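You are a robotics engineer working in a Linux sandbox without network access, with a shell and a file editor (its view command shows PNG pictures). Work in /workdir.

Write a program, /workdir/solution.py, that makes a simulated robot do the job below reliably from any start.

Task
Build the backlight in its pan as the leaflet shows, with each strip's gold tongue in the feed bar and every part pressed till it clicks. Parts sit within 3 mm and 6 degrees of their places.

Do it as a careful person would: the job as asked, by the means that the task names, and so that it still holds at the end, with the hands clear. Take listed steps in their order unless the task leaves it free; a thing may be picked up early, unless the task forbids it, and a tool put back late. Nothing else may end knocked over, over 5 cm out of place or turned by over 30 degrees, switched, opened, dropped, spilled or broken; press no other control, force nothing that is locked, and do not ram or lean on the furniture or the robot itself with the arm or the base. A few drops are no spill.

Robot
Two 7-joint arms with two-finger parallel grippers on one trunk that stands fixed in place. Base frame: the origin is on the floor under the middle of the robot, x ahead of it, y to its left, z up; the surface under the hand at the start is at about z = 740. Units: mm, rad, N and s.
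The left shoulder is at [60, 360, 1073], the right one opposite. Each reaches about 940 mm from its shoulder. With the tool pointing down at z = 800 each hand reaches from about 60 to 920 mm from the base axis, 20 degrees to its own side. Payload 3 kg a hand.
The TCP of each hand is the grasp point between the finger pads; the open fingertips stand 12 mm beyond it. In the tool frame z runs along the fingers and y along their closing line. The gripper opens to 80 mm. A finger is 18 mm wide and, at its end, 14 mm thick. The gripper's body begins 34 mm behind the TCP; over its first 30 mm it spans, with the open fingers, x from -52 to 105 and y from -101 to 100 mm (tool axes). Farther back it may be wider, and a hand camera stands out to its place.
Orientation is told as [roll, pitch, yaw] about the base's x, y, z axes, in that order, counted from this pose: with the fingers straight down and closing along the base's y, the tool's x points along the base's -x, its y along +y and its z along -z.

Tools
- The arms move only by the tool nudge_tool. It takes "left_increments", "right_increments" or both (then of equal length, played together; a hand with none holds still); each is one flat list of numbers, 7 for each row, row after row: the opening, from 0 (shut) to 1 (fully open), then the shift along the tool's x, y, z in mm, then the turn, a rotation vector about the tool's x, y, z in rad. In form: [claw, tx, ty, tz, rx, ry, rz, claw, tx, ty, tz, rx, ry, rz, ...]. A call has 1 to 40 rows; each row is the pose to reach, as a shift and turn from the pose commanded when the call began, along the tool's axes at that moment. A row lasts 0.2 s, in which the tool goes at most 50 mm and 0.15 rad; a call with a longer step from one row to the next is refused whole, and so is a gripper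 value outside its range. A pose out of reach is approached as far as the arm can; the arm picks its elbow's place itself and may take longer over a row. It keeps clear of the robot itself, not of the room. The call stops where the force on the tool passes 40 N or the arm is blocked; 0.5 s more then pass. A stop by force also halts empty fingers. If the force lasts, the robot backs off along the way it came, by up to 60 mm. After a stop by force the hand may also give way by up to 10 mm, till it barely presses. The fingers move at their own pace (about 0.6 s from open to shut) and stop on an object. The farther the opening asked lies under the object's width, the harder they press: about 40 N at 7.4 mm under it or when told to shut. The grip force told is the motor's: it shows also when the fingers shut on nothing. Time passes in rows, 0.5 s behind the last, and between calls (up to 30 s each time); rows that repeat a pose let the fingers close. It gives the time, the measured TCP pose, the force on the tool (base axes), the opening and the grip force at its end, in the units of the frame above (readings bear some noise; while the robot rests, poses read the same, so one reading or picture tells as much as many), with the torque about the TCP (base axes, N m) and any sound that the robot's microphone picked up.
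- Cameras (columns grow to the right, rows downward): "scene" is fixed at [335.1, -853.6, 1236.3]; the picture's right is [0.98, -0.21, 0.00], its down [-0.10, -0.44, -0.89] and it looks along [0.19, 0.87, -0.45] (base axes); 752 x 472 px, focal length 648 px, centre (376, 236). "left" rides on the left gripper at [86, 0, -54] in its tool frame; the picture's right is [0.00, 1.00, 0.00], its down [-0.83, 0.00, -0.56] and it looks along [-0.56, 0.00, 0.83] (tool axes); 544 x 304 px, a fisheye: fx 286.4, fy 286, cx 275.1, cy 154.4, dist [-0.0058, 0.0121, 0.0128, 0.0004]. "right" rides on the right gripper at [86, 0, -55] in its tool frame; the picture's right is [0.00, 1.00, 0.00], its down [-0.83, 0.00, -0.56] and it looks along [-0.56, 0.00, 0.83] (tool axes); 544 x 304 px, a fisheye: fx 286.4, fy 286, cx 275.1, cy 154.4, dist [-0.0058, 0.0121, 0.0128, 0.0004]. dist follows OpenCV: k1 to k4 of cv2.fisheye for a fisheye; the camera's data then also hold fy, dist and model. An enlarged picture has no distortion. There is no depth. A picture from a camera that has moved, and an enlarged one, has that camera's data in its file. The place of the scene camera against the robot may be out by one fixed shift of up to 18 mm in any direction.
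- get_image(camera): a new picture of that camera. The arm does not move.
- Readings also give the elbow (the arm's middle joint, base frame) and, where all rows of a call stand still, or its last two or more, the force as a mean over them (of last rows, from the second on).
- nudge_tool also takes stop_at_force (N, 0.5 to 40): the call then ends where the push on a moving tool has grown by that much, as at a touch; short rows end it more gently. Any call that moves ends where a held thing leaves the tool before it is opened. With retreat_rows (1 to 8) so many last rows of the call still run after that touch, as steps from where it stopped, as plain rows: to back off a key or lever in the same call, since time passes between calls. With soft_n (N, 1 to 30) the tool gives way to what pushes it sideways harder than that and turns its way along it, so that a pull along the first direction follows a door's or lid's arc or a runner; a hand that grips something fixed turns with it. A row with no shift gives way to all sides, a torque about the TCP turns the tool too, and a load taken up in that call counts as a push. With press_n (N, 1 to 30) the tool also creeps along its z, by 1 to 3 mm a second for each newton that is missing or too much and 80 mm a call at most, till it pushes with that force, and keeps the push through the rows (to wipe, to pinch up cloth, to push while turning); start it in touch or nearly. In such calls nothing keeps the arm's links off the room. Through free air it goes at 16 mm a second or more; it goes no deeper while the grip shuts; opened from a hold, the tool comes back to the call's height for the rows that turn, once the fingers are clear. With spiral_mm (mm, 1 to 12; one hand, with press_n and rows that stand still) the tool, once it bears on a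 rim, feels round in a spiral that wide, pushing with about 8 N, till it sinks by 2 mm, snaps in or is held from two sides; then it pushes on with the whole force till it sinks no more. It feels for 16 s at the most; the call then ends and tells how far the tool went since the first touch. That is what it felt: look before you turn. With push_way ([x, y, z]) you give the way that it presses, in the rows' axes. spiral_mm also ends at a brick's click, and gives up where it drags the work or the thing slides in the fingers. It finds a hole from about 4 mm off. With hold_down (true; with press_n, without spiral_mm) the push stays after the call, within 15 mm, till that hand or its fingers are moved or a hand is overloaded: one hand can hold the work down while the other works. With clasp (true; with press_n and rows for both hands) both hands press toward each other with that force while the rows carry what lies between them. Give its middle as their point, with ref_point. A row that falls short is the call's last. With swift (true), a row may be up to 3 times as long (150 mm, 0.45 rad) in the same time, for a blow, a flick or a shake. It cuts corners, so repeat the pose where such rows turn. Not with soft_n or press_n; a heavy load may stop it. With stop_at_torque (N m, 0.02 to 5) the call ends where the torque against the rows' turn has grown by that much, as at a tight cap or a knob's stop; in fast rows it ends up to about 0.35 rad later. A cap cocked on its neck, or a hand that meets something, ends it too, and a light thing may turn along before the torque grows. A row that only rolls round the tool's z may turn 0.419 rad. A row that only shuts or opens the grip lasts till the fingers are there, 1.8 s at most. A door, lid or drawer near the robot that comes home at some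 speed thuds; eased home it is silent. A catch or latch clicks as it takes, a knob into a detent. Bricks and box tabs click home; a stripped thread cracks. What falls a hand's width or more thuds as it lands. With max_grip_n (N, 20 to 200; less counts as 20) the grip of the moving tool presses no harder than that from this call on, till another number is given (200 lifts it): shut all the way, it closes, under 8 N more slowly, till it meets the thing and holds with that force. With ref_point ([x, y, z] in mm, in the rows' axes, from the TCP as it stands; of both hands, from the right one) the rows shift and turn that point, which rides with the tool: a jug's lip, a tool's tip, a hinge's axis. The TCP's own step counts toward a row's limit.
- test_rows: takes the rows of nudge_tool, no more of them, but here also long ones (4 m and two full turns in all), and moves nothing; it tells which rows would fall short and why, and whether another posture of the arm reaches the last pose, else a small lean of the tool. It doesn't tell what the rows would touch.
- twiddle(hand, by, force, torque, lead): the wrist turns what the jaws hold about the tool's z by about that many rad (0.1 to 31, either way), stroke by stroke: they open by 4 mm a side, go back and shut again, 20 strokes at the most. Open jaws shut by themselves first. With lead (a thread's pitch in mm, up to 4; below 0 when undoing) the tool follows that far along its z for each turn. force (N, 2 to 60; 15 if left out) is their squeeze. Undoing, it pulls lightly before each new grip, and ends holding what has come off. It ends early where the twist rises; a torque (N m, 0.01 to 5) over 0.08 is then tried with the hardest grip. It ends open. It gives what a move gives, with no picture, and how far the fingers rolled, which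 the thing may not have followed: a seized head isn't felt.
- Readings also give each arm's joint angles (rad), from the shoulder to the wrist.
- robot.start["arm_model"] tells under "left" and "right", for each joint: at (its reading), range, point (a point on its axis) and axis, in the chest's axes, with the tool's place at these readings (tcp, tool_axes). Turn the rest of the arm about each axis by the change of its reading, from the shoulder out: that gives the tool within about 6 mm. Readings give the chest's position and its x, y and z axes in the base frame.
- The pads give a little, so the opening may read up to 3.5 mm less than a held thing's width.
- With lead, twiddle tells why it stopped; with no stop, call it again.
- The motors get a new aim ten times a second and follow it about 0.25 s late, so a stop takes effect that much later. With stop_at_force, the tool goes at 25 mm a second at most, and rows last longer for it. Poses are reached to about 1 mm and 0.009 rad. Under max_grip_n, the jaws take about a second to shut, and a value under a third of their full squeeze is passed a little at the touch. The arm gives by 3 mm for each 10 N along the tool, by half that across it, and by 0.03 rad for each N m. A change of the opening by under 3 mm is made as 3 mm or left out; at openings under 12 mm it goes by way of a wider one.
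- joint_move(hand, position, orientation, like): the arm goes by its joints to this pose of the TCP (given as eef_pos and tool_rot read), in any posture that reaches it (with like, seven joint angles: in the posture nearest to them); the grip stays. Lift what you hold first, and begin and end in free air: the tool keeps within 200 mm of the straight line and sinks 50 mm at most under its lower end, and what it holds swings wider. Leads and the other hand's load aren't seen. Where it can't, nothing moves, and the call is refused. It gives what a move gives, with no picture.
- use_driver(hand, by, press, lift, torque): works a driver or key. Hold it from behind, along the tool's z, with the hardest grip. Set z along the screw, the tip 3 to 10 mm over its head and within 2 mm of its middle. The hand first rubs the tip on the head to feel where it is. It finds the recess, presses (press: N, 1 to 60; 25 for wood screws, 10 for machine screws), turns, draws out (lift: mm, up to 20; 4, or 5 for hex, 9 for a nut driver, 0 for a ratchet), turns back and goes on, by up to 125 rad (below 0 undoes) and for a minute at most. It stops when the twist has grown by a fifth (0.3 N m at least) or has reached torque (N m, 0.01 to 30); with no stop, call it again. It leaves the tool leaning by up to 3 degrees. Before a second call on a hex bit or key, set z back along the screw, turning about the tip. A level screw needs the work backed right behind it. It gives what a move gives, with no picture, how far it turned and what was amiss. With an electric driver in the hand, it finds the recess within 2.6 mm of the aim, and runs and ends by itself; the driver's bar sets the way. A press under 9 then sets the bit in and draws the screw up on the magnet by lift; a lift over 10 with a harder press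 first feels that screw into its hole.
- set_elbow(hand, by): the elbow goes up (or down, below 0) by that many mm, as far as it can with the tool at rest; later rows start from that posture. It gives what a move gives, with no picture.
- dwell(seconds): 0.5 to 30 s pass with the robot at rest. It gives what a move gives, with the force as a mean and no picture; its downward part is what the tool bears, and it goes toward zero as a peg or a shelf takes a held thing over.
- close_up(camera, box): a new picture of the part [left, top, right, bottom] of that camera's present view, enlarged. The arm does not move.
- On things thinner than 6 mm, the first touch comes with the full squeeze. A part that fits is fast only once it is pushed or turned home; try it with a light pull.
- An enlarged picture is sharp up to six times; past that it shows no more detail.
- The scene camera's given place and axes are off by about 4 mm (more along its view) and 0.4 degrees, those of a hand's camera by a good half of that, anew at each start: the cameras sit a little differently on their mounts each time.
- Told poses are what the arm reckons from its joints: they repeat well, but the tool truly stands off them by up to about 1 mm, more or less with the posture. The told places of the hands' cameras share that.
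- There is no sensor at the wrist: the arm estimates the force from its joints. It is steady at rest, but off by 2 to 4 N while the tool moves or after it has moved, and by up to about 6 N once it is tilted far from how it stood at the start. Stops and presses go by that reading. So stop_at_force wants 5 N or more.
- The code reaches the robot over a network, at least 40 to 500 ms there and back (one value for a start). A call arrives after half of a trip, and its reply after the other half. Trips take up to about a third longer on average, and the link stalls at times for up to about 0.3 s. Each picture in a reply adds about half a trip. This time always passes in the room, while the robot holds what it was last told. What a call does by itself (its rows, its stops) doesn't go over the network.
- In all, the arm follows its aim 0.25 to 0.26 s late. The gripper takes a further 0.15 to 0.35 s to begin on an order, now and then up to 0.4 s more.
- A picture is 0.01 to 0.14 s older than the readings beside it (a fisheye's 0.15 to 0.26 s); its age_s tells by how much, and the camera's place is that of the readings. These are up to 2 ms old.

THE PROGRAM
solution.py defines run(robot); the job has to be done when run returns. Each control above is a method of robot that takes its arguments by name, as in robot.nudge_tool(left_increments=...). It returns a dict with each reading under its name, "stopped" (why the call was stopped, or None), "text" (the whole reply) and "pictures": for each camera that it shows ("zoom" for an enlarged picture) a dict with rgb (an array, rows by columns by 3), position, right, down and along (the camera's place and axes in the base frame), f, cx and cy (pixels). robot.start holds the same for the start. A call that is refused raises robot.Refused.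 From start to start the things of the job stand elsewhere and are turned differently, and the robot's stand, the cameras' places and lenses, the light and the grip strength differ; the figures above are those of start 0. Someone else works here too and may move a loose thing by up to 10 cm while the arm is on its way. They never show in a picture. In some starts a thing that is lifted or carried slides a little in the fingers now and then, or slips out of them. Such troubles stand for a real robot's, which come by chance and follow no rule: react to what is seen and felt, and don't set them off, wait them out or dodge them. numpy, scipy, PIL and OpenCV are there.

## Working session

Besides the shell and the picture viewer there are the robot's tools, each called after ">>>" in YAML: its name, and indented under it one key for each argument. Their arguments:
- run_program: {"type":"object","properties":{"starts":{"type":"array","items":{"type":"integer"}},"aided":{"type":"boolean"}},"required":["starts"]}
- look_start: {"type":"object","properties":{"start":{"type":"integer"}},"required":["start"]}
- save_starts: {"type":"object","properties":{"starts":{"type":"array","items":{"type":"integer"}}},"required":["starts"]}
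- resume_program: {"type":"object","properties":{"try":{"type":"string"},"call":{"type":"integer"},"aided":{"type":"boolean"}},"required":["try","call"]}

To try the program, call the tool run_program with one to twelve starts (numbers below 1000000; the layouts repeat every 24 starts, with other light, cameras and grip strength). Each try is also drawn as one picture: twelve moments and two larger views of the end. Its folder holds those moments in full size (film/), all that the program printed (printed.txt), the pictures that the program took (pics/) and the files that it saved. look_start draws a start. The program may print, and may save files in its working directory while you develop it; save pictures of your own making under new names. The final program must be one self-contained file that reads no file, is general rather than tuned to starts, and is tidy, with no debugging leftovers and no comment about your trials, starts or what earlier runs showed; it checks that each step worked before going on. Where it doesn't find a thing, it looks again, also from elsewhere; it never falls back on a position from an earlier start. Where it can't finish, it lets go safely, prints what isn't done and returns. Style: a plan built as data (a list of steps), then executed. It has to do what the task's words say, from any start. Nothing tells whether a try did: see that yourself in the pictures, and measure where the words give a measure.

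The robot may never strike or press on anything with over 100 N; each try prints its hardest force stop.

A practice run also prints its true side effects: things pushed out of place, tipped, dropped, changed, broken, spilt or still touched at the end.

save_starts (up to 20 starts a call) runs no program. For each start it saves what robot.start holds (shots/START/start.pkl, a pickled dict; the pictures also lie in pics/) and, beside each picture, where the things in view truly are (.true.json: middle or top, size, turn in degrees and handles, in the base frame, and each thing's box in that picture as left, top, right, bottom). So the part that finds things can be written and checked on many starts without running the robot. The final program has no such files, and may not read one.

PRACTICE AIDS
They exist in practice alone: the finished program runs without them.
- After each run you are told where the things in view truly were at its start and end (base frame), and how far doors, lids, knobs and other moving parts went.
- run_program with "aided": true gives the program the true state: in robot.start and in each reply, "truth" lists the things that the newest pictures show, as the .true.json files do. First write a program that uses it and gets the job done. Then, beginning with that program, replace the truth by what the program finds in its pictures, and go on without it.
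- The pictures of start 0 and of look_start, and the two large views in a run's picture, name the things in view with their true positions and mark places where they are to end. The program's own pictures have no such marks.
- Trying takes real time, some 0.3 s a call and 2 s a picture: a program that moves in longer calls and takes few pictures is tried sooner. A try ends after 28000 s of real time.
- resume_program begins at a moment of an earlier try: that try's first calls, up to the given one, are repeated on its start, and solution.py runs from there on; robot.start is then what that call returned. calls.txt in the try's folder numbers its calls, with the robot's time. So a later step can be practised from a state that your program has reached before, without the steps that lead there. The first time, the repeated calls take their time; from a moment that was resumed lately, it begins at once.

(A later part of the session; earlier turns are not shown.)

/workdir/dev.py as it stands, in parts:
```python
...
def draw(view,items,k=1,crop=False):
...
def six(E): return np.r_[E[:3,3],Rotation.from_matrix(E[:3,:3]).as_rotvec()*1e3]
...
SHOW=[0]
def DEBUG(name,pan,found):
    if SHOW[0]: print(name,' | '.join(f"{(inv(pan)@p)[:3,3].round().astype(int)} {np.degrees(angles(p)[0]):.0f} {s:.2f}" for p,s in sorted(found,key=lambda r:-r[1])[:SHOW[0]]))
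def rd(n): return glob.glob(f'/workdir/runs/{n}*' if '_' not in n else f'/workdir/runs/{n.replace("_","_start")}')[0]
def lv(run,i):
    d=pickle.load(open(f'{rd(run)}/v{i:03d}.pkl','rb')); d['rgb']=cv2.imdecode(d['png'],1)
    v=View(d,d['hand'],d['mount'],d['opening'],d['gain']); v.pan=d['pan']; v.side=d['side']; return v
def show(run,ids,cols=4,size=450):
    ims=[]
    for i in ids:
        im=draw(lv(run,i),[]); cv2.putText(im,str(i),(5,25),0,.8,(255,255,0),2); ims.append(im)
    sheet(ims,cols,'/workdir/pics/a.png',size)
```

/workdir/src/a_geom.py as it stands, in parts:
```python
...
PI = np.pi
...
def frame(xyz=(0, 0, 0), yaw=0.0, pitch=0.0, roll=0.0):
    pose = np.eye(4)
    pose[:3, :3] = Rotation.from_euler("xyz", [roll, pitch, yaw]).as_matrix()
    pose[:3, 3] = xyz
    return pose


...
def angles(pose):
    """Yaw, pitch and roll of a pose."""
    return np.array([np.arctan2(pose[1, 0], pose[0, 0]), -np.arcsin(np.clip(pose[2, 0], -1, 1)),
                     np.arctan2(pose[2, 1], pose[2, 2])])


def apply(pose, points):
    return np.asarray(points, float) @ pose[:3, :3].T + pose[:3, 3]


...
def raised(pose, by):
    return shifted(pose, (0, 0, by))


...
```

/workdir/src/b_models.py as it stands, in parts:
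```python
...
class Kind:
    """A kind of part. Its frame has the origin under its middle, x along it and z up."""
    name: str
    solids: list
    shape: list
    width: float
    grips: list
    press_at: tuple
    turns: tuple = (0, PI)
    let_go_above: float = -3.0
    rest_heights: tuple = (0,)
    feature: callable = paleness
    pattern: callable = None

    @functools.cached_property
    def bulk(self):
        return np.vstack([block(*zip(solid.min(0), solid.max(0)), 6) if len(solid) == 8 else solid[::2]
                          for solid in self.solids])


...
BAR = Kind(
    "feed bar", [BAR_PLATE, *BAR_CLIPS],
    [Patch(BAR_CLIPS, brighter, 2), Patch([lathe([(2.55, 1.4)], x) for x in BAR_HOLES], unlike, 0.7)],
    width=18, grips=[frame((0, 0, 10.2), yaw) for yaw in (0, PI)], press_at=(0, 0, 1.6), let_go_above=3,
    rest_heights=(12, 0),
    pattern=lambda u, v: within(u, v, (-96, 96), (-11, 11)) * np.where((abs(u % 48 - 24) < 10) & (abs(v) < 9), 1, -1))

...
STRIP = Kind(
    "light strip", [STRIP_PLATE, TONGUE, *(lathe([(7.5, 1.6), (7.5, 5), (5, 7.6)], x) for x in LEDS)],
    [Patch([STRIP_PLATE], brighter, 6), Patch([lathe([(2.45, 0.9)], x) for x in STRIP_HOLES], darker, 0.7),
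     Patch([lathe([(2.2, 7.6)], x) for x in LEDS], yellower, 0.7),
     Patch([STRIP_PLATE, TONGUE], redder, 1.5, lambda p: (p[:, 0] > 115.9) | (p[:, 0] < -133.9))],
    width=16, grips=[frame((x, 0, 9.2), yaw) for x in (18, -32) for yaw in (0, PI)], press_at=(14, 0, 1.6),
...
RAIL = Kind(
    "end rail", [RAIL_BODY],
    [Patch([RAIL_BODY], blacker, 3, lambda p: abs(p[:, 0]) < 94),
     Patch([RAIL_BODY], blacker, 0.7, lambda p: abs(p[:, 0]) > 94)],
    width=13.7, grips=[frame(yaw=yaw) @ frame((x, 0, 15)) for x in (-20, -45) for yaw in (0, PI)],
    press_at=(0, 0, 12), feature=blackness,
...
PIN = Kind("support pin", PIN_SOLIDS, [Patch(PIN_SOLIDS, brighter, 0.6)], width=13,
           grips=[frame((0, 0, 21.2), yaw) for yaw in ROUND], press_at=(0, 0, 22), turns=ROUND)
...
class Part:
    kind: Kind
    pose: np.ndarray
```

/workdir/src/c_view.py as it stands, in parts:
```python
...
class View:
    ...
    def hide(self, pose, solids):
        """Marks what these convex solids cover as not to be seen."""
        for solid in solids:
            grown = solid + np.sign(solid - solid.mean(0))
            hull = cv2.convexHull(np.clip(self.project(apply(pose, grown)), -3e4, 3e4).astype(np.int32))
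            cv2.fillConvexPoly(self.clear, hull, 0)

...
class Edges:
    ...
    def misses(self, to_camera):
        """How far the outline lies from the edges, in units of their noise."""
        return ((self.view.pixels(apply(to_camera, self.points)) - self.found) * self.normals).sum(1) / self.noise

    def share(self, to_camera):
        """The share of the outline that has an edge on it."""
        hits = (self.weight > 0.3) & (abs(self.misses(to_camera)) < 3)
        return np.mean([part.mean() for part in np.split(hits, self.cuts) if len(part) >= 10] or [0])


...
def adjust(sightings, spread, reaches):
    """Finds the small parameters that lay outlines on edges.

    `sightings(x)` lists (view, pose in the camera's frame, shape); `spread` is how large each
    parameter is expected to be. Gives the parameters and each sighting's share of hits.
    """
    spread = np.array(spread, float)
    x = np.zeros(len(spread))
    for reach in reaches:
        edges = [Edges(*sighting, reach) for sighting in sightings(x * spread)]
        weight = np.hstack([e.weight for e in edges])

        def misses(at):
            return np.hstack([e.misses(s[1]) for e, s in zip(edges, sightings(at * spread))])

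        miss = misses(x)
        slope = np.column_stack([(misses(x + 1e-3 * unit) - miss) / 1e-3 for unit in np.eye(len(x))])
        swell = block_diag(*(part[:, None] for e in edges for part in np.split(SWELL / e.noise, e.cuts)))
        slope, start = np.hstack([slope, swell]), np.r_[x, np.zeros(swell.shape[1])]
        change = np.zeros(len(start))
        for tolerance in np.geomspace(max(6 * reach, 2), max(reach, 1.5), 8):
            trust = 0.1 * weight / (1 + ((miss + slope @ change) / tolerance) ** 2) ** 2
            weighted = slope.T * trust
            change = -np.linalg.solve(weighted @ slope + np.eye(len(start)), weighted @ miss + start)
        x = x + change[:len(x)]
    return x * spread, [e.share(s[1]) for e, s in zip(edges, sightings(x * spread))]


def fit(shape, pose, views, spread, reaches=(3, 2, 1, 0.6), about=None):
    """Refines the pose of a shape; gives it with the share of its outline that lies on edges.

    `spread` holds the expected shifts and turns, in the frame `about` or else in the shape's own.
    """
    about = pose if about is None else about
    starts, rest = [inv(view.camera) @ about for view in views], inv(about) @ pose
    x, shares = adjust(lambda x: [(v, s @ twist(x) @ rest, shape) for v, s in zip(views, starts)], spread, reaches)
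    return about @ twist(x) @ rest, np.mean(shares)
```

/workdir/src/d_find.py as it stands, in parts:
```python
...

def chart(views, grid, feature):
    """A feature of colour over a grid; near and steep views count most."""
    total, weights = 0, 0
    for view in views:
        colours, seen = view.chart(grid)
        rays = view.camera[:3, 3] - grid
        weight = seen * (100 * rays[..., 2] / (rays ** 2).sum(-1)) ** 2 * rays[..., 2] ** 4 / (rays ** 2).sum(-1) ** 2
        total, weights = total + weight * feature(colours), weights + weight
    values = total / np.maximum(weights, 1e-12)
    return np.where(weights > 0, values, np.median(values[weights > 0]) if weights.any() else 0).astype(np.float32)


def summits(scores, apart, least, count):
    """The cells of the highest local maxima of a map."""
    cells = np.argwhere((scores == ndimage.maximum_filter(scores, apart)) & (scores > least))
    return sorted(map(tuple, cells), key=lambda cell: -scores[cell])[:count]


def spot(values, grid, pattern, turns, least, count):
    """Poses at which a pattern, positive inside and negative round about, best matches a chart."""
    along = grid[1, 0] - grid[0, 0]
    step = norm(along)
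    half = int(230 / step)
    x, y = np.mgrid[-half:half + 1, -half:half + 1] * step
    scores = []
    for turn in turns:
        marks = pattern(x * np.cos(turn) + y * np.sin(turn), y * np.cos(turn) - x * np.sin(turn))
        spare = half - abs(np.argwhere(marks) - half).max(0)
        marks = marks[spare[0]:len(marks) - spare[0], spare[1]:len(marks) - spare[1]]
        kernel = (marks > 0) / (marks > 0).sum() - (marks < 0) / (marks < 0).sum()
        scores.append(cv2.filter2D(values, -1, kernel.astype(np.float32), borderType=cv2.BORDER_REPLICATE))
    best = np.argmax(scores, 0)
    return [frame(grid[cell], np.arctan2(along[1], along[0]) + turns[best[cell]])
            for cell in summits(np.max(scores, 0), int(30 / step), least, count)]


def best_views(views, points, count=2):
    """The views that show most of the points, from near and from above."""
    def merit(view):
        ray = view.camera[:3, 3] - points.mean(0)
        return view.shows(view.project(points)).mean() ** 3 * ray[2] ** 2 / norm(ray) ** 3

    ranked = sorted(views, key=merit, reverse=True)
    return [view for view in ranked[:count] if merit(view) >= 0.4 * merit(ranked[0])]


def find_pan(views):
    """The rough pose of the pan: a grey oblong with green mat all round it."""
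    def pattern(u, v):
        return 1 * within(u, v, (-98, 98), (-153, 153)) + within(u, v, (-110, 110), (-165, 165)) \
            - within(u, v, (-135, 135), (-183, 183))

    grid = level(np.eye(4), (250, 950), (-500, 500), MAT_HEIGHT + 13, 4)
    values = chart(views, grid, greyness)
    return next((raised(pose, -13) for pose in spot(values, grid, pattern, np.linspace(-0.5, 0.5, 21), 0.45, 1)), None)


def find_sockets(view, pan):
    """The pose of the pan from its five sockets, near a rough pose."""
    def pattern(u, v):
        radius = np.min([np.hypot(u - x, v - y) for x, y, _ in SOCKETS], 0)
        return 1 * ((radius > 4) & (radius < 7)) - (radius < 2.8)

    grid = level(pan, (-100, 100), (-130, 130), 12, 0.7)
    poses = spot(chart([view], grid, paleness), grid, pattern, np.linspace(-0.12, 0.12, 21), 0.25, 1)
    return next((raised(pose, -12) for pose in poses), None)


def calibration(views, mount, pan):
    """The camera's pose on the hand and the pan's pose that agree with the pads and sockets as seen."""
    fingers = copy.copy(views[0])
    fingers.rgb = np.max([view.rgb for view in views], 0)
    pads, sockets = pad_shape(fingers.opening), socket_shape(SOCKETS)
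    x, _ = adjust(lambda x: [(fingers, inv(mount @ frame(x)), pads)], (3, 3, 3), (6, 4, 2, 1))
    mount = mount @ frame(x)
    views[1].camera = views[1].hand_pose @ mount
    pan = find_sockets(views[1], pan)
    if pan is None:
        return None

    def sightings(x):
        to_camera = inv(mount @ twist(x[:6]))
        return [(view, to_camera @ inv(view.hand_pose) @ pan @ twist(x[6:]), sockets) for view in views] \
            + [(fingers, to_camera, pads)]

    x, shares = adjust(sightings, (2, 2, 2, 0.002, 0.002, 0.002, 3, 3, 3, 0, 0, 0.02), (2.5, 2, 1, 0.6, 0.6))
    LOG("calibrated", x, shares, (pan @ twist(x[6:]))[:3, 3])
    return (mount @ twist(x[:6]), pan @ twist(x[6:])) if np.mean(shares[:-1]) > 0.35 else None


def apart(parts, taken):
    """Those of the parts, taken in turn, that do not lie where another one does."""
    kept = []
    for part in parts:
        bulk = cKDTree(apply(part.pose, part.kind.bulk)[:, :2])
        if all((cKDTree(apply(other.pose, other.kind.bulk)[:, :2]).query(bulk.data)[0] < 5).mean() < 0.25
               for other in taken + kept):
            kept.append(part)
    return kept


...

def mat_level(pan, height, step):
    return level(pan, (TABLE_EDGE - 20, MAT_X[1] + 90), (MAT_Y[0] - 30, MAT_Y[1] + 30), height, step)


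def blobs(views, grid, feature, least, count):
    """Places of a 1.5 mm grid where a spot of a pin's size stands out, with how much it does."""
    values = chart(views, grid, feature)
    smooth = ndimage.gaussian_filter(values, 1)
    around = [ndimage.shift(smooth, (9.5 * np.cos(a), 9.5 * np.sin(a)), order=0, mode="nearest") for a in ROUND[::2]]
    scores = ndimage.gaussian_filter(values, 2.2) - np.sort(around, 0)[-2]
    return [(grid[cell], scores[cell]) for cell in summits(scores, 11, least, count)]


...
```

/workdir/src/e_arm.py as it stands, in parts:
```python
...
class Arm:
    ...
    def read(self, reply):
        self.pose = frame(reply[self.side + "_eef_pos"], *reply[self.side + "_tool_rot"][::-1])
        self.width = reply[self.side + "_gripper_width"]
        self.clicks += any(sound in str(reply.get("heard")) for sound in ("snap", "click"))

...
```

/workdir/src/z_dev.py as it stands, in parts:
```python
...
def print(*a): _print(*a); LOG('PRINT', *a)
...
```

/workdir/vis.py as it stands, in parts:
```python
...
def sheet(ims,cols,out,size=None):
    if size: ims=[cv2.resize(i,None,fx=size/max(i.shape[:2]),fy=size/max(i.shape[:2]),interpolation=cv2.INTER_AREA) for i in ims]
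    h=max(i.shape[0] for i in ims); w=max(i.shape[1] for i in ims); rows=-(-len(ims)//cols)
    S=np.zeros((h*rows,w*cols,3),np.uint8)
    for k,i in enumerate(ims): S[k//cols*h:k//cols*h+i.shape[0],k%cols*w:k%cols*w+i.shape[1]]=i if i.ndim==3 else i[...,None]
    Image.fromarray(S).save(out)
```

View /workdir/pics/a.png

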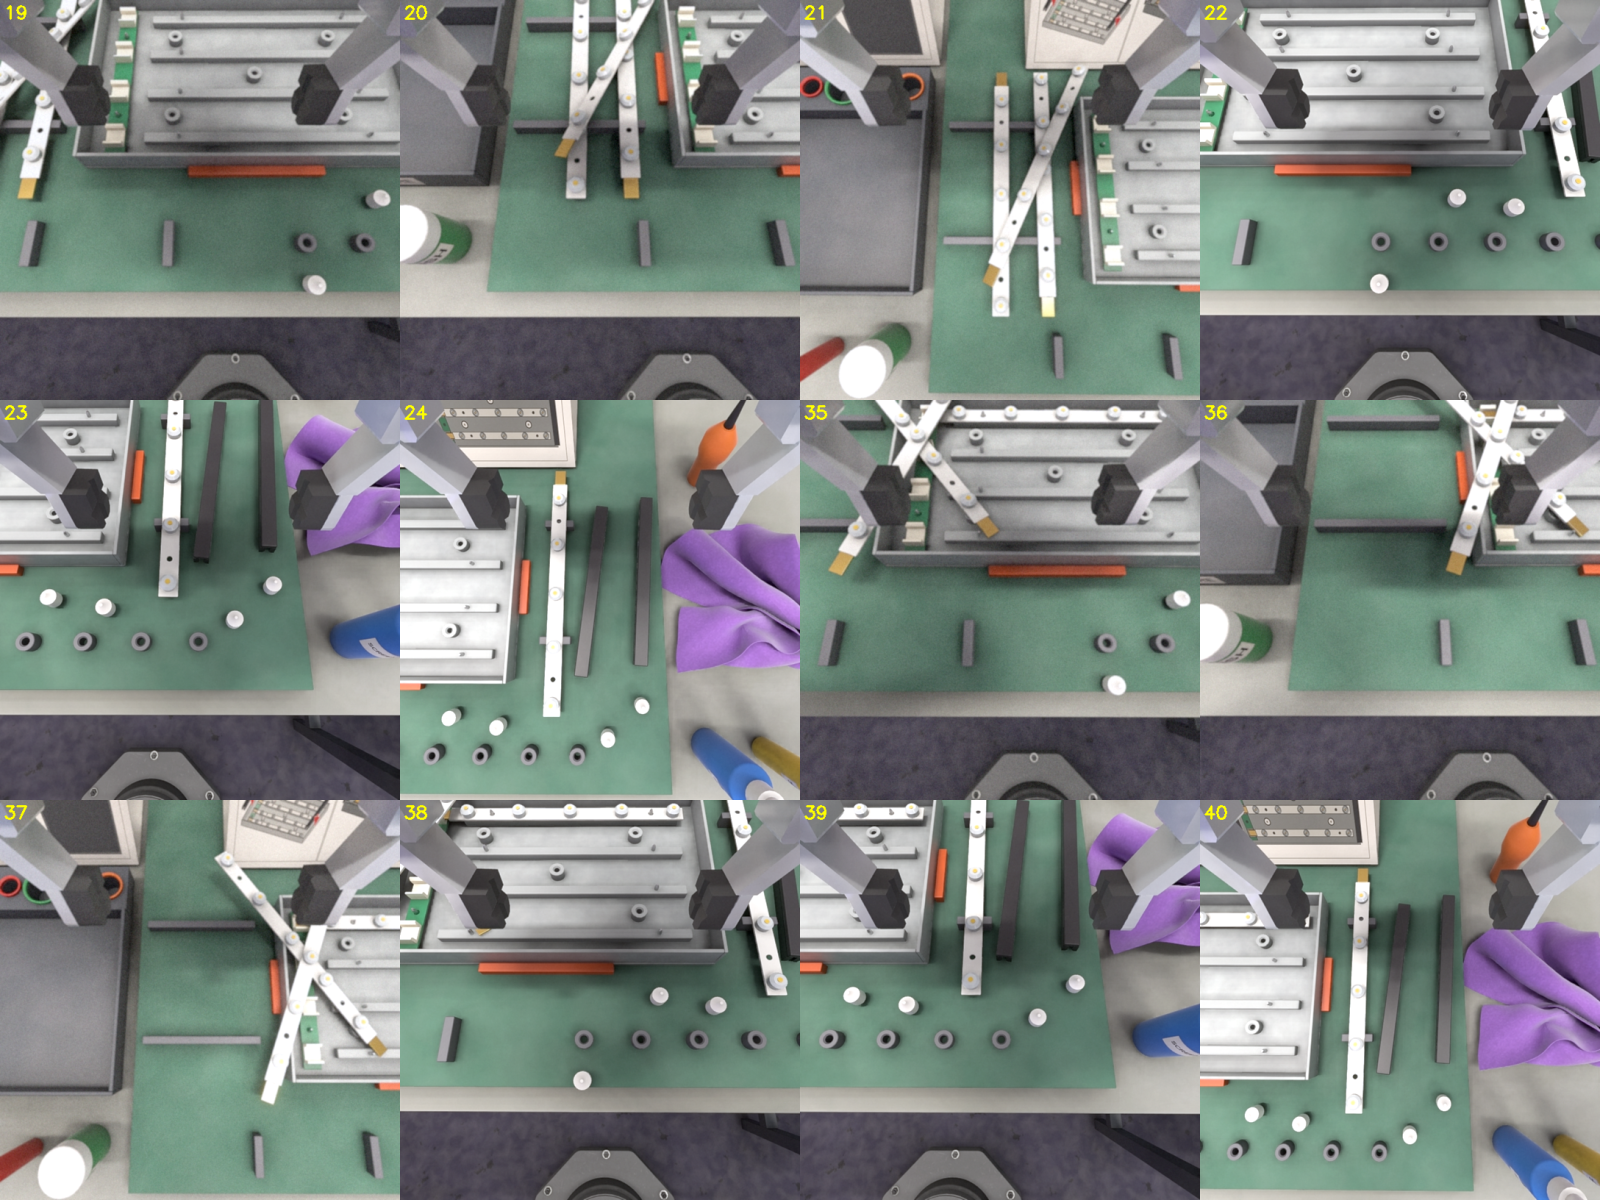

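```bash
cd /workdir && cp -r src src_014 && python3 - <<'E'
import re
p='src/d_find.py'; s=open(p).read()
a=s.index('def spot('); b=s.index('def best_views')
s=s[:a]+'''def spot(views, grids, feature, pattern, turns, least, count):
    """Poses at which a pattern, positive inside and negative round about, best matches what the views show.

    The grids lie one above the other.
    """
    charts = [chart(views, grid, feature) for grid in grids]
    along = grids[0][1, 0] - grids[0][0, 0]
    step = norm(along)
    half = int(230 / step)
    x, y = np.mgrid[-half:half + 1, -half:half + 1] * step
    scores = []
    for turn in turns:
        marks = pattern(x * np.cos(turn) + y * np.sin(turn), y * np.cos(turn) - x * np.sin(turn))
        spare = half - abs(np.argwhere(marks) - half).max(0)
        marks = marks[spare[0]:len(marks) - spare[0], spare[1]:len(marks) - spare[1]]
        kernel = np.float32((marks > 0) / (marks > 0).sum() - (marks < 0) / (marks < 0).sum())
        scores += [cv2.filter2D(values, -1, kernel, borderType=cv2.BORDER_REPLICATE) for values in charts]
    turn, layer = np.divmod(np.argmax(scores, 0), len(grids))
    return [frame(grids[layer[cell]][cell], np.arctan2(along[1], along[0]) + turns[turn[cell]])
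            for cell in summits(np.max(scores, 0), int(24 / step), least, count)]


'''+s[b:]
s=s.replace('''    values = chart(views, grid, greyness)
    return next((raised(pose, -13) for pose in spot(values, grid, pattern, np.linspace(-0.5, 0.5, 21), 0.45, 1)), None)
''','''    poses = spot(views, [grid], greyness, pattern, np.linspace(-0.5, 0.5, 21), 0.45, 1)
    return next((raised(pose, -13) for pose in poses), None)
''')
s=s.replace("spot(chart([view], grid, paleness), grid, pattern, np","spot([view], [grid], paleness, pattern, np")
a=s.index('def apart('); b=s.index('def mat_level')
s=s[:a]+'''def overlap(part, other):
    """The share of a part that lies where another one does, as seen from above."""
    return (cKDTree(other.bulk[:, :2]).query(part.bulk[:, :2])[0] < 5).mean()


def apart(parts, taken):
    """Those of the parts, taken in turn, that are not mere second sightings of something else."""
    kept = []
    for part in parts:
        if all(overlap(part, other) < 0.45 for other in taken + kept if part.kind in (other.kind, PIN)):
            kept.append(part)
    return kept


def find_long_parts(kind, pan, views):
    """Bars, strips or rails, on the mat or on top of other things, the best match first."""
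    found = []
    top = kind.shape[0].solids[0][:, 2].max()
    middle = frame(kind.solids[0].mean(0))
    grids = [mat_level(pan, height + top, 2) for height in (0, 12, 20, 28)]
    for guess in spot(views, grids, kind.feature, kind.pattern, np.arange(60) * PI / 60, 0.2, 12):
        guess = raised(guess, -top)
        chosen = best_views(views, apply(guess, kind.bulk), 3)
        for start in (guess, guess @ middle @ frame(yaw=PI) @ inv(middle))[:3 - len(kind.turns)]:
            found.append(fit(kind.shape, start, chosen, (8, 3, 4, 0.03, 0.03, 0.03), (10, 7, 5, 3, 1.5, 0.8)))
    DEBUG(kind.name, pan, found)
    return [Part(kind, pose) for pose, share in sorted(found, key=lambda result: -result[1]) if share > 0.55]


'''+s[b:]
open(p,'w').write(s)
p='src/b_models.py'; s=open(p).read()
s=s.replace('''    pose: np.ndarray

''','''    pose: np.ndarray

    @property
    def bulk(self):
        return apply(self.pose, self.kind.bulk)

''').replace("    rest_heights: tuple = (0,)\n","").replace("    rest_heights=(12, 0),\n","").replace(" rest_heights=(12, 0),","")
open(p,'w').write(s)
s=open('dev.py').read()
s=s.replace("{np.degrees(angles(p)[0]):.0f}","{np.degrees(angles(p)).round().astype(int)}").replace("if SHOW[0]: print(name,","if SHOW[0]: print(name,(lambda t:' '.join(t.split()).replace('[ ','['))(").replace("[:SHOW[0]]))","[:SHOW[0]])))")
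open('dev.py','w').write(s)
E
cat > t7.py <<'E'
from dev import *
import sys
SHOW[0]=int(sys.argv[1]); K=dict(s=STRIP,b=BAR,r=RAIL)
for r in sys.argv[3:]:
  r,a,n=r.split(':'); a=int(a)
  V=[lv(r,i) for i in range(a,a+int(n))]; pan=V[0].pan; L=[]; t=time.time()
  for k in sys.argv[2]: L+=apart(find_long_parts(K[k],pan,V),L)
  print(len(L),round(time.time()-t,1))
E
python3 t7.py 8 s 014_9:19:6 014_9:28:6 014_9:35:6; python3 t7.py 5 br 014_9:10:6 014_2:10:6
```

```text
light strip [5 -194 13] [0 0 0] 1.00 | [5 240 12] [0 0 0] 0.93 | [5 194 12] [-180 0 0] 0.92 | [-23 -195 18] [179 3 0] 0.44 | [-21 240 8] [-180 1 0] 0.39 | [114 -194 12] [0 -1 0] 0.36 | [87 -194 12] [180 1 0] 0.35 | [-104 194 11] [-179 4 0] 0.33
3 2.2
light strip [4 -194 13] [0 0 0] 1.00 | [3 204 13] [-169 0 0] 0.99 | [36 137 30] [-142 -7 3] 0.86 | [74 53 13] [90 0 0] 0.59 | [31 210 13] [11 0 0] 0.57 | [58 153 25] [41 3 -1] 0.46 | [-23 -195 19] [179 3 0] 0.42 | [79 3 9] [-90 0 0] 0.41
4 2.5
light strip [4 -194 13] [0 0 0] 1.00 | [36 137 25] [-142 5 -3] 0.84 | [76 -31 11] [-90 0 0] 0.77 | [78 2 9] [-90 0 -1] 0.60 | [74 53 13] [90 0 0] 0.60 | [89 -30 2] [-89 1 0] 0.57 | [12 133 27] [-20 0 0] 0.50 | [73 19 13] [90 0 1] 0.43
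3 2.8
feed bar [-166 130 15] [90 4 -1] 0.58 | [93 264 4] [84 -3 0] 0.43 | [66 264 0] [89 -1 0] 0.39 | [93 216 0] [90 -1 0] 0.39 | [-103 264 9] [89 -5 -1] 0.36
end rail [0 -232 1] [173 -1 0] 0.99 | [11 -289 0] [176 0 0] 0.98 | [-75 -224 5] [174 -1 0] 0.50 | [-222 344 28] [90 0 0] 0.44 | [-222 274 30] [90 1 -1] 0.44
3 4.4
feed bar [-166 130 13] [90 1 0] 0.66 | [61 263 11] [91 -3 0] 0.34 | [-77 263 9] [89 -6 0] 0.29 | [5 263 9] [91 -4 0] 0.29 | [3 216 15] [89 7 0] 0.28
end rail [2 -242 -2] [0 0 0] 1.00 | [81 -279 0] [4 1 0] 0.87 | [-223 332 28] [90 0 0] 0.58 | [114 340 12] [93 1 0] 0.48 | [143 340 0] [90 0 0] 0.41
4 3.9
```

```bash
cd /workdir && python3 - <<'E'
p='src/c_view.py'; s=open(p).read()
a=s.index('    def share('); b=s.index('SWELL = ')
s=s[:a]+'''    def hits(self, to_camera):
        """For each patch, which points of its outline have an edge on them."""
        return np.split((self.weight > 0.3) & (abs(self.misses(to_camera)) < 3), self.cuts)


'''+s[b:]
s=s.replace("Gives the parameters and each sighting's share of hits.","Gives the parameters and the share of the outlines that lies on edges.")
s=s.replace('''    return x * spread, [e.share(s[1]) for e, s in zip(edges, sightings(x * spread))]
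''','''    tally = {}
    for edge, (_, pose, shape) in zip(edges, sightings(x * spread)):
        for patch, hits in zip(shape, edge.hits(pose)):
            tally.setdefault(patch, []).extend(hits)
    return x * spread, np.mean([np.mean(hits) for hits in tally.values() if len(hits) >= 10] or [0])
''')
s=s.replace("    x, shares = adjust(lambda","    x, share = adjust(lambda").replace("rest, np.mean(shares)","rest, share")
open(p,'w').write(s)
p='src/d_find.py'; s=open(p).read()
s=s.replace("x, shares = adjust(sightings","x, share = adjust(sightings").replace("x, shares, (pan","x, share, (pan").replace("np.mean(shares[:-1]) > 0.35","share > 0.5")
a=s.index('def overlap('); b=s.index('def mat_level')
s=s[:a]+'''def find_long_parts(kind, count, pan, views):
    """Up to `count` bars, strips or rails, on the mat or on other things; each is masked out once found."""
    def refined(guess):
        chosen = best_views(views, apply(guess, kind.bulk), 3)
        return max((fit(kind.shape, start, chosen, (8, 3, 4, 0.03, 0.03, 0.03), (10, 7, 5, 3, 1.5, 0.8))
                    for start in (guess, guess @ reverse)[:3 - len(kind.turns)]), key=lambda result: result[1])

    top = kind.shape[0].solids[0][:, 2].max()
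    reverse = frame(kind.solids[0].mean(0) * (2, 2, 0), PI)
    grids = [mat_level(pan, height + top, 2) for height in (0, 12, 20, 28)]
    parts = []
    while len(parts) < count:
        guesses = spot(views, grids, kind.feature, kind.pattern, np.arange(60) * PI / 60, 0.15, 10)
        pose, share = None, 0.55
        for guess in guesses:
            if share < 0.85:
                pose, share = max((pose, share), refined(raised(guess, -top)), key=lambda result: result[1])
        if pose is None:
            break
        DEBUG(kind.name, pan, [(pose, share)])
        parts.append(Part(kind, pose))
        for view in views:
            view.hide(pose, kind.solids)
    return parts


'''+s[b:]
open(p,'w').write(s)
E
cat > t7.py <<'E'
from dev import *
import sys
SHOW[0]=1
for r in sys.argv[2:]:
  r,a,n=r.split(':'); a=int(a)
  V=[lv(r,i) for i in range(a,a+int(n))]; pan=V[0].pan; L=[]; t=time.time()
  for k,c in zip((STRIP,BAR,RAIL),sys.argv[1]): L+=find_long_parts(k,int(c),pan,V)
  print('==',len(L),round(time.time()-t,1))
E
python3 t7.py 510 014_9:19:6 014_9:28:6 014_9:35:6 | tr '\n' '|' | sed 's/light strip//g; s/==/\n/g'; python3 t7.py 523 014_{9,2,0,13}:10:6 | tr '\n' '|' | sed 's/light strip//g; s/==/\n/g'
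```

```text
 [5 -194 13] [0 0 0] 1.00| [5 240 12] [0 0 0] 0.93| [5 194 12] [-180 0 0] 0.92| [25 198 19] [156 -2 0] 0.67|feed bar [1 127 9] [0 0 0] 0.87|
 5 14.4| [4 -194 13] [0 0 0] 1.00| [3 204 13] [-169 0 0] 0.99| [36 137 30] [-142 -7 3] 0.86| [75 25 13] [-90 0 0] 0.67|feed bar [2 128 13] [1 -1 0] 0.90|
 5 12.0| [4 -194 13] [0 0 0] 1.00| [36 137 25] [-142 5 -3] 0.84| [76 -31 11] [-90 0 0] 0.77|feed bar [1 127 9] [0 0 0] 0.71|
 4 10.9| [4 -194 13] [0 0 0] 1.00| [5 286 12] [-180 0 0] 0.99| [5 240 12] [0 0 0] 1.00| [5 194 12] [-180 0 0] 0.99|feed bar [-166 130 15] [90 4 -1] 0.58|end rail [11 -289 0] [176 0 0] 0.98|end rail [0 -232 1] [173 -1 0] 1.00|
 7 20.2| [4 -194 12] [0 0 0] 1.00| [5 240 12] [0 0 0] 1.00|feed bar [-166 130 13] [90 1 0] 0.66|end rail [2 -242 -2] [0 0 0] 1.00|end rail [81 -279 0] [4 1 0] 0.87|end rail [-223 332 28] [90 0 0] 0.58|
 6 16.0| [4 286 12] [180 0 0] 0.99| [4 -193 12] [0 0 0] 1.00| [-2 240 26] [0 3 0] 0.62|feed bar [-166 130 12] [90 0 0] 0.91|end rail [2 -287 0] [0 1 0] 0.94|end rail [2 -242 0] [0 1 -1] 0.95|
 6 18.3| [4 286 12] [-180 0 0] 0.99| [4 240 12] [0 0 0] 0.99| [4 194 12] [-180 0 0] 0.99| [8 -193 5] [0 -2 0] 0.66| [5 -195 13] [0 0 0] 0.92|feed bar [-166 130 15] [90 2 0] 0.62|end rail [3 -288 -1] [0 0 0] 0.90|end rail [3 -243 0] [0 0 0] 0.97|end rail [27 308 33] [0 0 -1] 0.58|
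 9 22.4|
```

```bash
cd /workdir && cat > t8.py <<'E'
from dev import *
V=[lv('014_2',i) for i in range(10,16)]; pan=V[0].pan
for kind in (STRIP,BAR):
  top = kind.shape[0].solids[0][:, 2].max()
  grids=[mat_level(pan,h+top,2) for h in (0,12,20,28)]
  t=time.time(); G=spot(V,grids,kind.feature,kind.pattern,np.arange(60)*PI/60,.15,10); print(time.time()-t)
  print([((inv(pan)@g)[:3,3].round().astype(int).tolist(),round(np.degrees(angles(g)[0]))) for g in G])
T=pan@frame((-166,130,12),PI/2); ch=best_views(V,apply(T,BAR.bulk),3); print([V.index(v) for v in ch])
P,s=fit(BAR.shape,T,ch,(2,2,1,.01,.01,.01)); print(six(inv(T)@P),s)
P,s=fit(BAR.shape,raised(G[0],-top),ch,(8, 3, 4, 0.03, 0.03, 0.03), (10, 7, 5, 3, 1.5, 0.8)); print(six(inv(T)@P),s)
ims=[draw(v,[(P,BAR.shape)],2,True) for v in ch]
c=chart(V,mat_level(pan,13.6,2),paleness); ims.append(cv2.resize(np.clip((c[::-1,::-1]-3.5)*120,0,255).astype(np.uint8),None,fx=2,fy=2))
sheet(ims,2,'pics/a.png')
E
python3 t8.py
```

```text
1.7024955749511719
[([-3, -196, 30], 0), ([11, 282, 30], 0), ([1, 240, 22], 0), ([11, 196, 30], 0), ([-43, 196, 22], 0), ([-83, 240, 30], 0), ([-83, -196, 30], 0), ([-91, 196, 30], 0), ([99, 196, 30], 0), ([-83, 282, 30], 0)]
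1.8212065696716309
[([55, 264, 15], 90), ([55, 216, 15], 90), ([-77, 264, 15], 90), ([-77, 216, 15], 90), ([-167, 130, 23], 90), ([1, 216, 15], 90), ([-55, 216, 15], 90), ([-55, 264, 15], 90), ([-19, 216, 15], 90), ([-35, 216, 15], 102)]
[0, 1, 2]
[-0.15  0.01  0.68 -2.77  1.75  0.03] 0.8983822042467138
[ 133.26 -226.36   -3.32   10.68  -86.57   32.36] 0.35423790913532
```

View /workdir/pics/a.png

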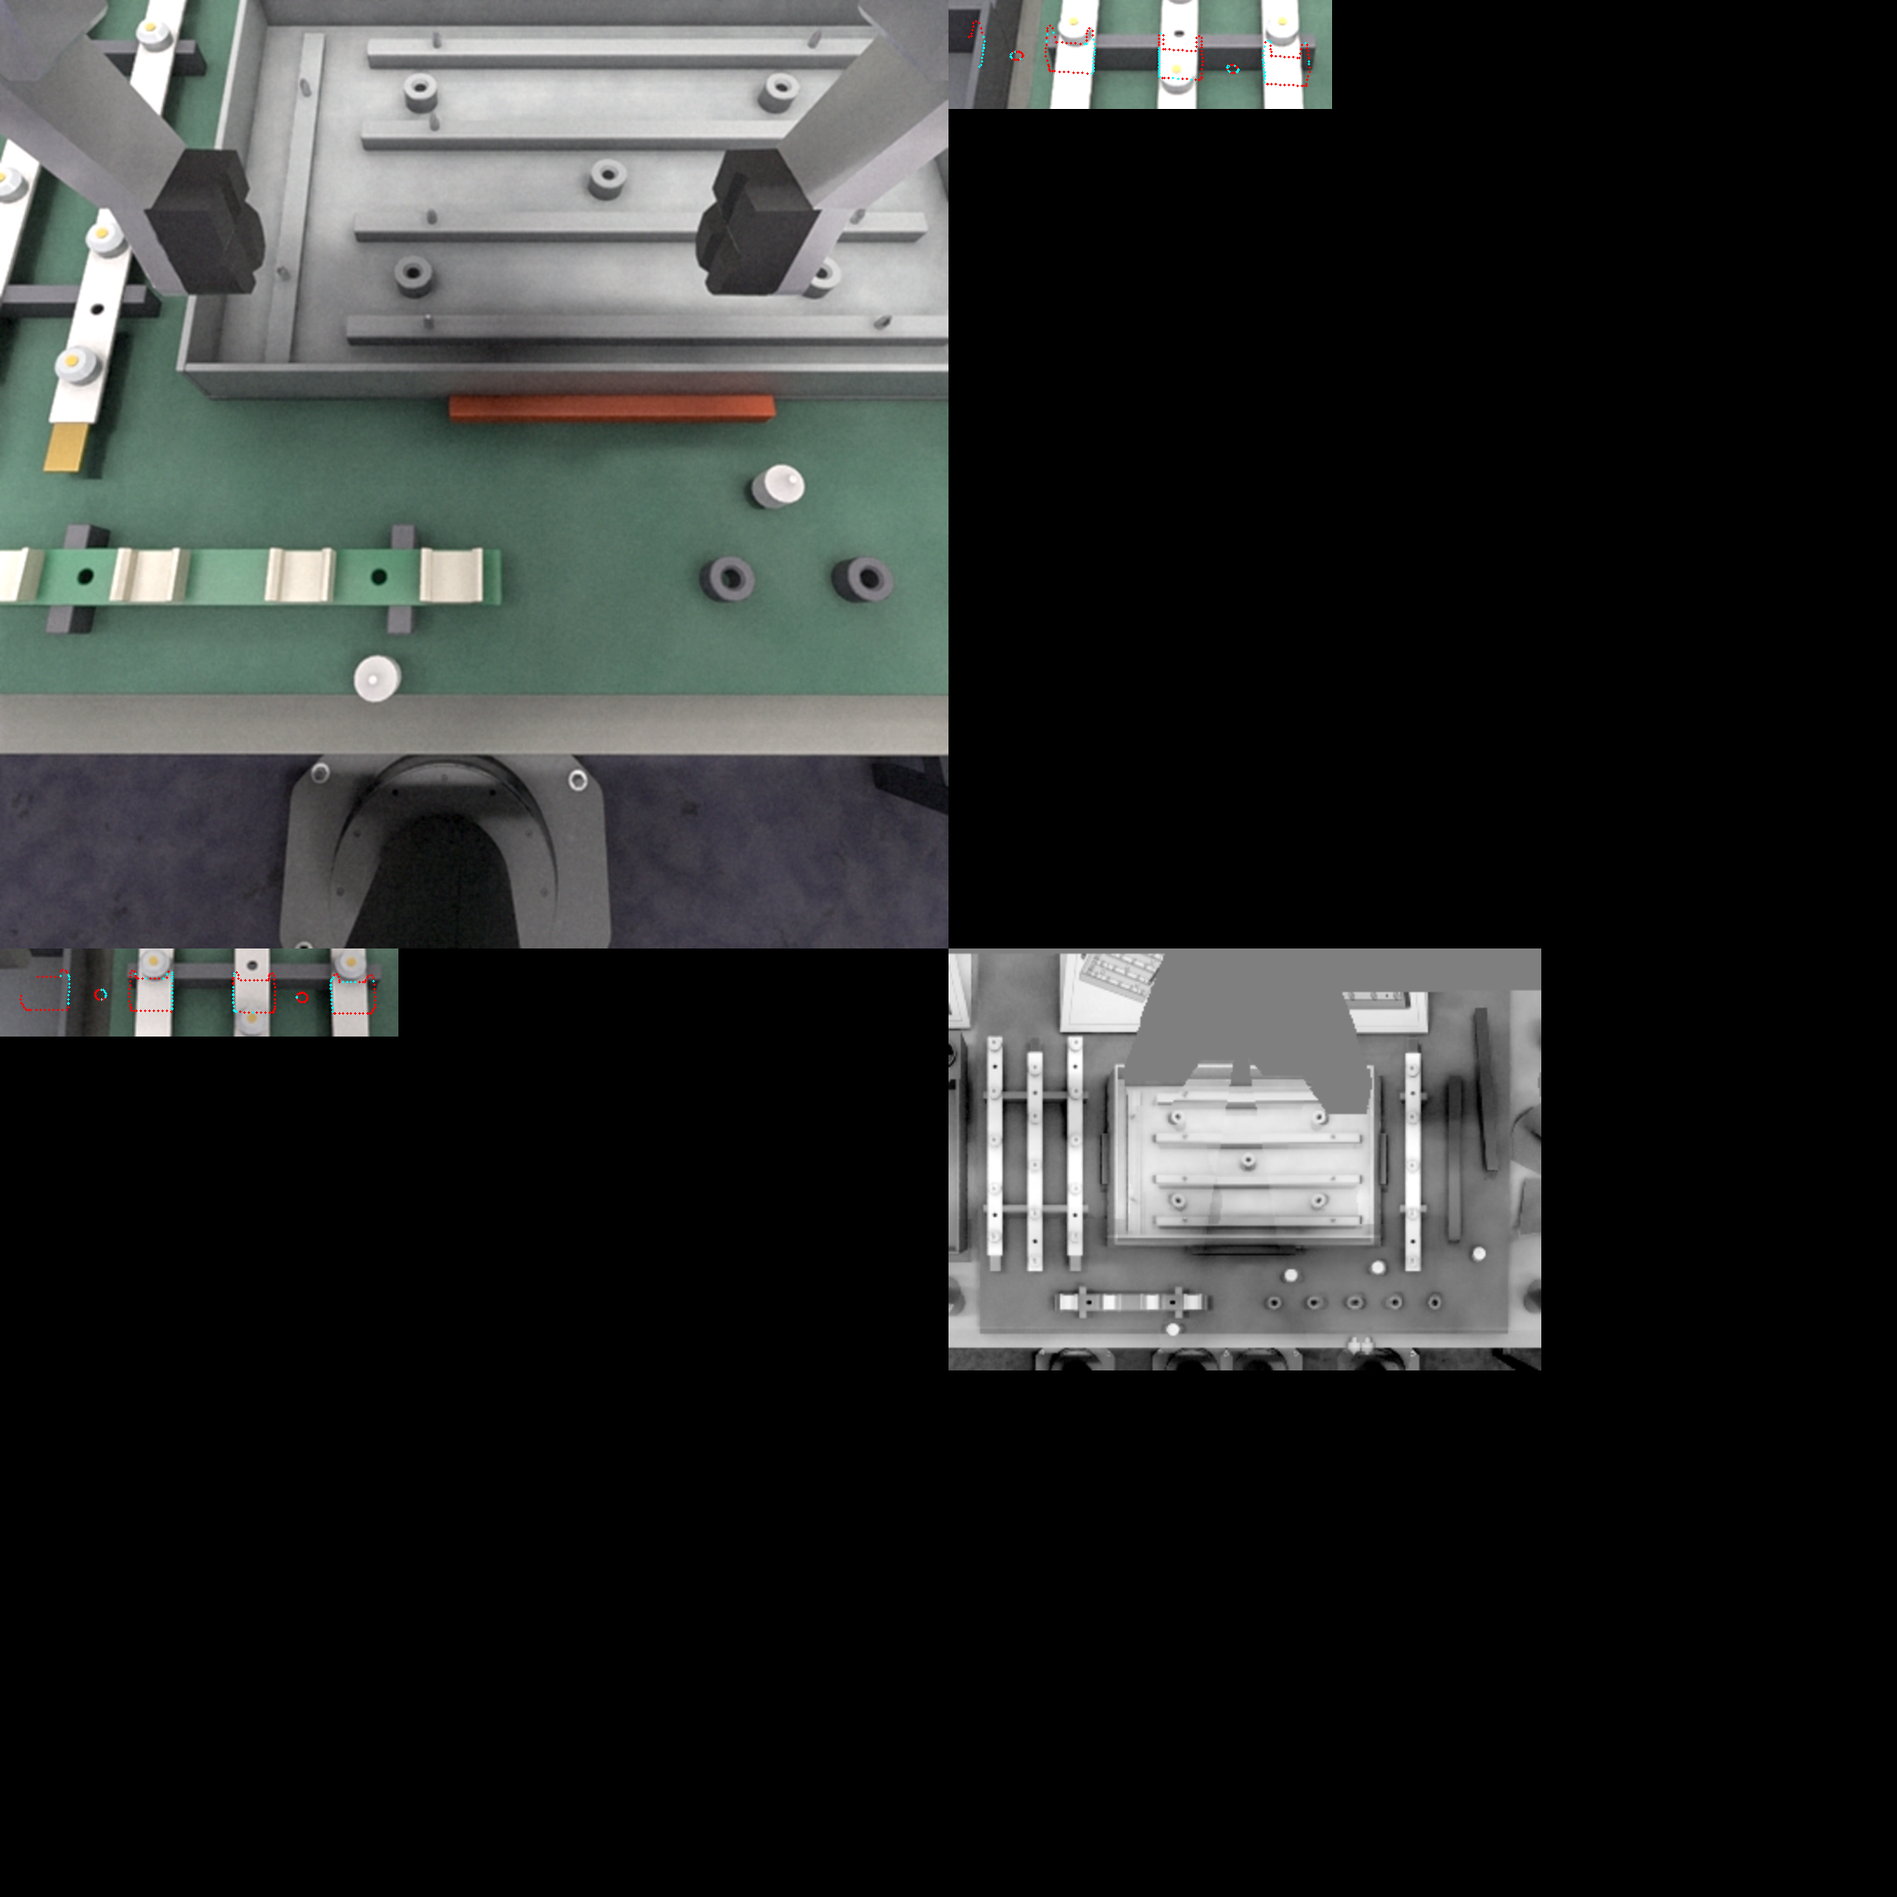

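```bash
cd /workdir && python3 - <<'E'
p='src/d_find.py'; s=open(p).read()
a=s.index('def chart('); b=s.index('def summits')
s=s[:a]+'''def chart(views, grid, feature):
    """A feature of colour over a grid, and how much the views disagree on it; near and steep ones count most."""
    sums = np.zeros((3, *grid.shape[:2]))
    for view in views:
        colours, seen = view.chart(grid)
        rays = view.camera[:3, 3] - grid
        weight, values = seen * rays[..., 2] ** 6 / (rays ** 2).sum(-1) ** 4, feature(colours)
        sums += (weight, weight * values, weight * values ** 2)
    seen = sums[0] > 0
    _, mean, square = np.float32(sums / np.where(seen, sums[0], 1))
    return np.where(seen, mean, np.median(mean[seen]) if seen.any() else 0), np.sqrt(abs(square - mean ** 2))


'''+s[b:]
s=s.replace('''        kernel = np.float32((marks > 0) / (marks > 0).sum() - (marks < 0) / (marks < 0).sum())
        scores += [cv2.filter2D(values, -1, kernel, borderType=cv2.BORDER_REPLICATE) for values in charts]
''','''        kernel = np.float32((marks > 0) / (marks > 0).sum() - (marks < 0) / (marks < 0).sum())
        scores += [cv2.filter2D(values, -1, kernel, borderType=cv2.BORDER_REPLICATE)
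                   - cv2.filter2D(discord, -1, abs(kernel)) for values, discord in charts]
''')
s=s.replace("    values = chart(views, grid, feature)\n    smooth","    values, _ = chart(views, grid, feature)\n    smooth")
s=s.replace("np.arange(60) * PI / 60, 0.15, 10)","np.arange(60) * PI / 60, 0, 10)")
open(p,'w').write(s)
E
sed -i '/^T=pan/,$d' t8.py; python3 t8.py; python3 t7.py 400 014_9:19:6 014_9:28:6 014_9:35:6 | tr '\n' '|' | sed 's/light strip//g; s/==/\n/g'; python3 t7.py 412 014_{9,2,0,13,10,15}:10:6 | tr '\n' '|' | sed 's/light strip//g; s/==/\n/g'
```

```text
3.186112642288208
[([23, 286, 14], 0), ([1, -196, 22], 0), ([1, 240, 22], 0), ([17, 196, 22], 0), ([69, -196, 22], 0), ([99, 196, 30], 0), ([-211, -322, 14], 90), ([43, 196, 22], 0), ([71, 196, 22], 0), ([-209, 338, 30], 90)]
3.1925082206726074
[([53, 264, 15], 90), ([115, 264, 3], 96), ([121, 216, 3], 90), ([-19, 264, 15], 90), ([1, 264, 15], 90), ([83, 216, 23], 90), ([-19, 216, 15], 90), ([53, 216, 15], 90), ([1, 216, 15], 90), ([-41, 264, 15], 102)]
 [5 -194 13] [0 0 0] 1.00| [5 240 12] [0 0 0] 0.93| [5 194 12] [-180 0 0] 0.92| [25 198 19] [156 -2 0] 0.67|
 4 14.2| [4 -194 13] [0 0 0] 1.00| [3 204 13] [-169 0 0] 1.00| [74 -1 13] [90 0 0] 0.75|
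 3 15.9| [4 -194 13] [0 0 0] 1.00| [36 137 25] [-142 5 -3] 0.84| [76 -31 11] [-90 0 0] 0.77|
 3 15.6| [4 -194 13] [0 0 0] 1.00| [5 286 12] [-180 0 0] 0.99| [5 240 12] [0 0 0] 1.00| [5 194 12] [-180 0 0] 0.99|feed bar [-166 130 15] [90 4 0] 0.57|end rail [11 -289 0] [176 0 0] 0.98|end rail [0 -232 1] [173 -1 0] 1.00|
 7 24.8| [5 286 12] [180 0 0] 1.00| [4 -194 12] [0 0 0] 1.00| [5 240 12] [0 0 0] 1.00| [4 194 12] [180 0 0] 1.00|feed bar [-166 130 13] [90 1 0] 0.66|end rail [2 -242 -2] [0 0 0] 1.00|end rail [81 -279 0] [4 1 0] 0.87|
 7 25.4| [4 286 12] [180 0 0] 0.99| [4 240 12] [0 0 0] 1.00| [4 -193 12] [0 0 0] 1.00| [4 194 12] [180 0 0] 1.00|feed bar [-166 129 15] [90 4 0] 0.57|end rail [2 -287 0] [0 1 0] 0.94|end rail [2 -242 0] [0 1 -1] 0.95|
 7 23.7| [4 286 12] [-180 0 0] 0.99| [4 240 12] [0 0 0] 0.99| [4 -194 13] [0 0 0] 1.00| [4 194 12] [-180 0 0] 0.99|feed bar [-166 130 15] [90 2 0] 0.62|end rail [3 -288 -1] [0 0 0] 0.90|end rail [3 -243 0] [0 0 0] 0.97|
 7 23.7| [4 286 12] [180 0 0] 1.00| [3 -194 12] [0 0 0] 1.00| [4 240 13] [0 0 0] 1.00| [4 194 13] [180 0 0] 0.99|feed bar [-166 130 13] [90 0 0] 0.88|end rail [1 -288 -1] [0 1 0] 0.94|end rail [1 -242 0] [0 0 0] 0.98|
 7 24.1| [4 286 12] [-180 0 0] 1.00| [4 -194 12] [0 0 0] 1.00| [4 240 12] [0 0 0] 1.00| [4 194 12] [-180 0 0] 0.99|feed bar [-166 129 15] [90 4 0] 0.62|end rail [1 -289 -1] [0 0 0] 0.90|end rail [2 -242 -1] [0 0 0] 0.99|
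 7 23.9|
```

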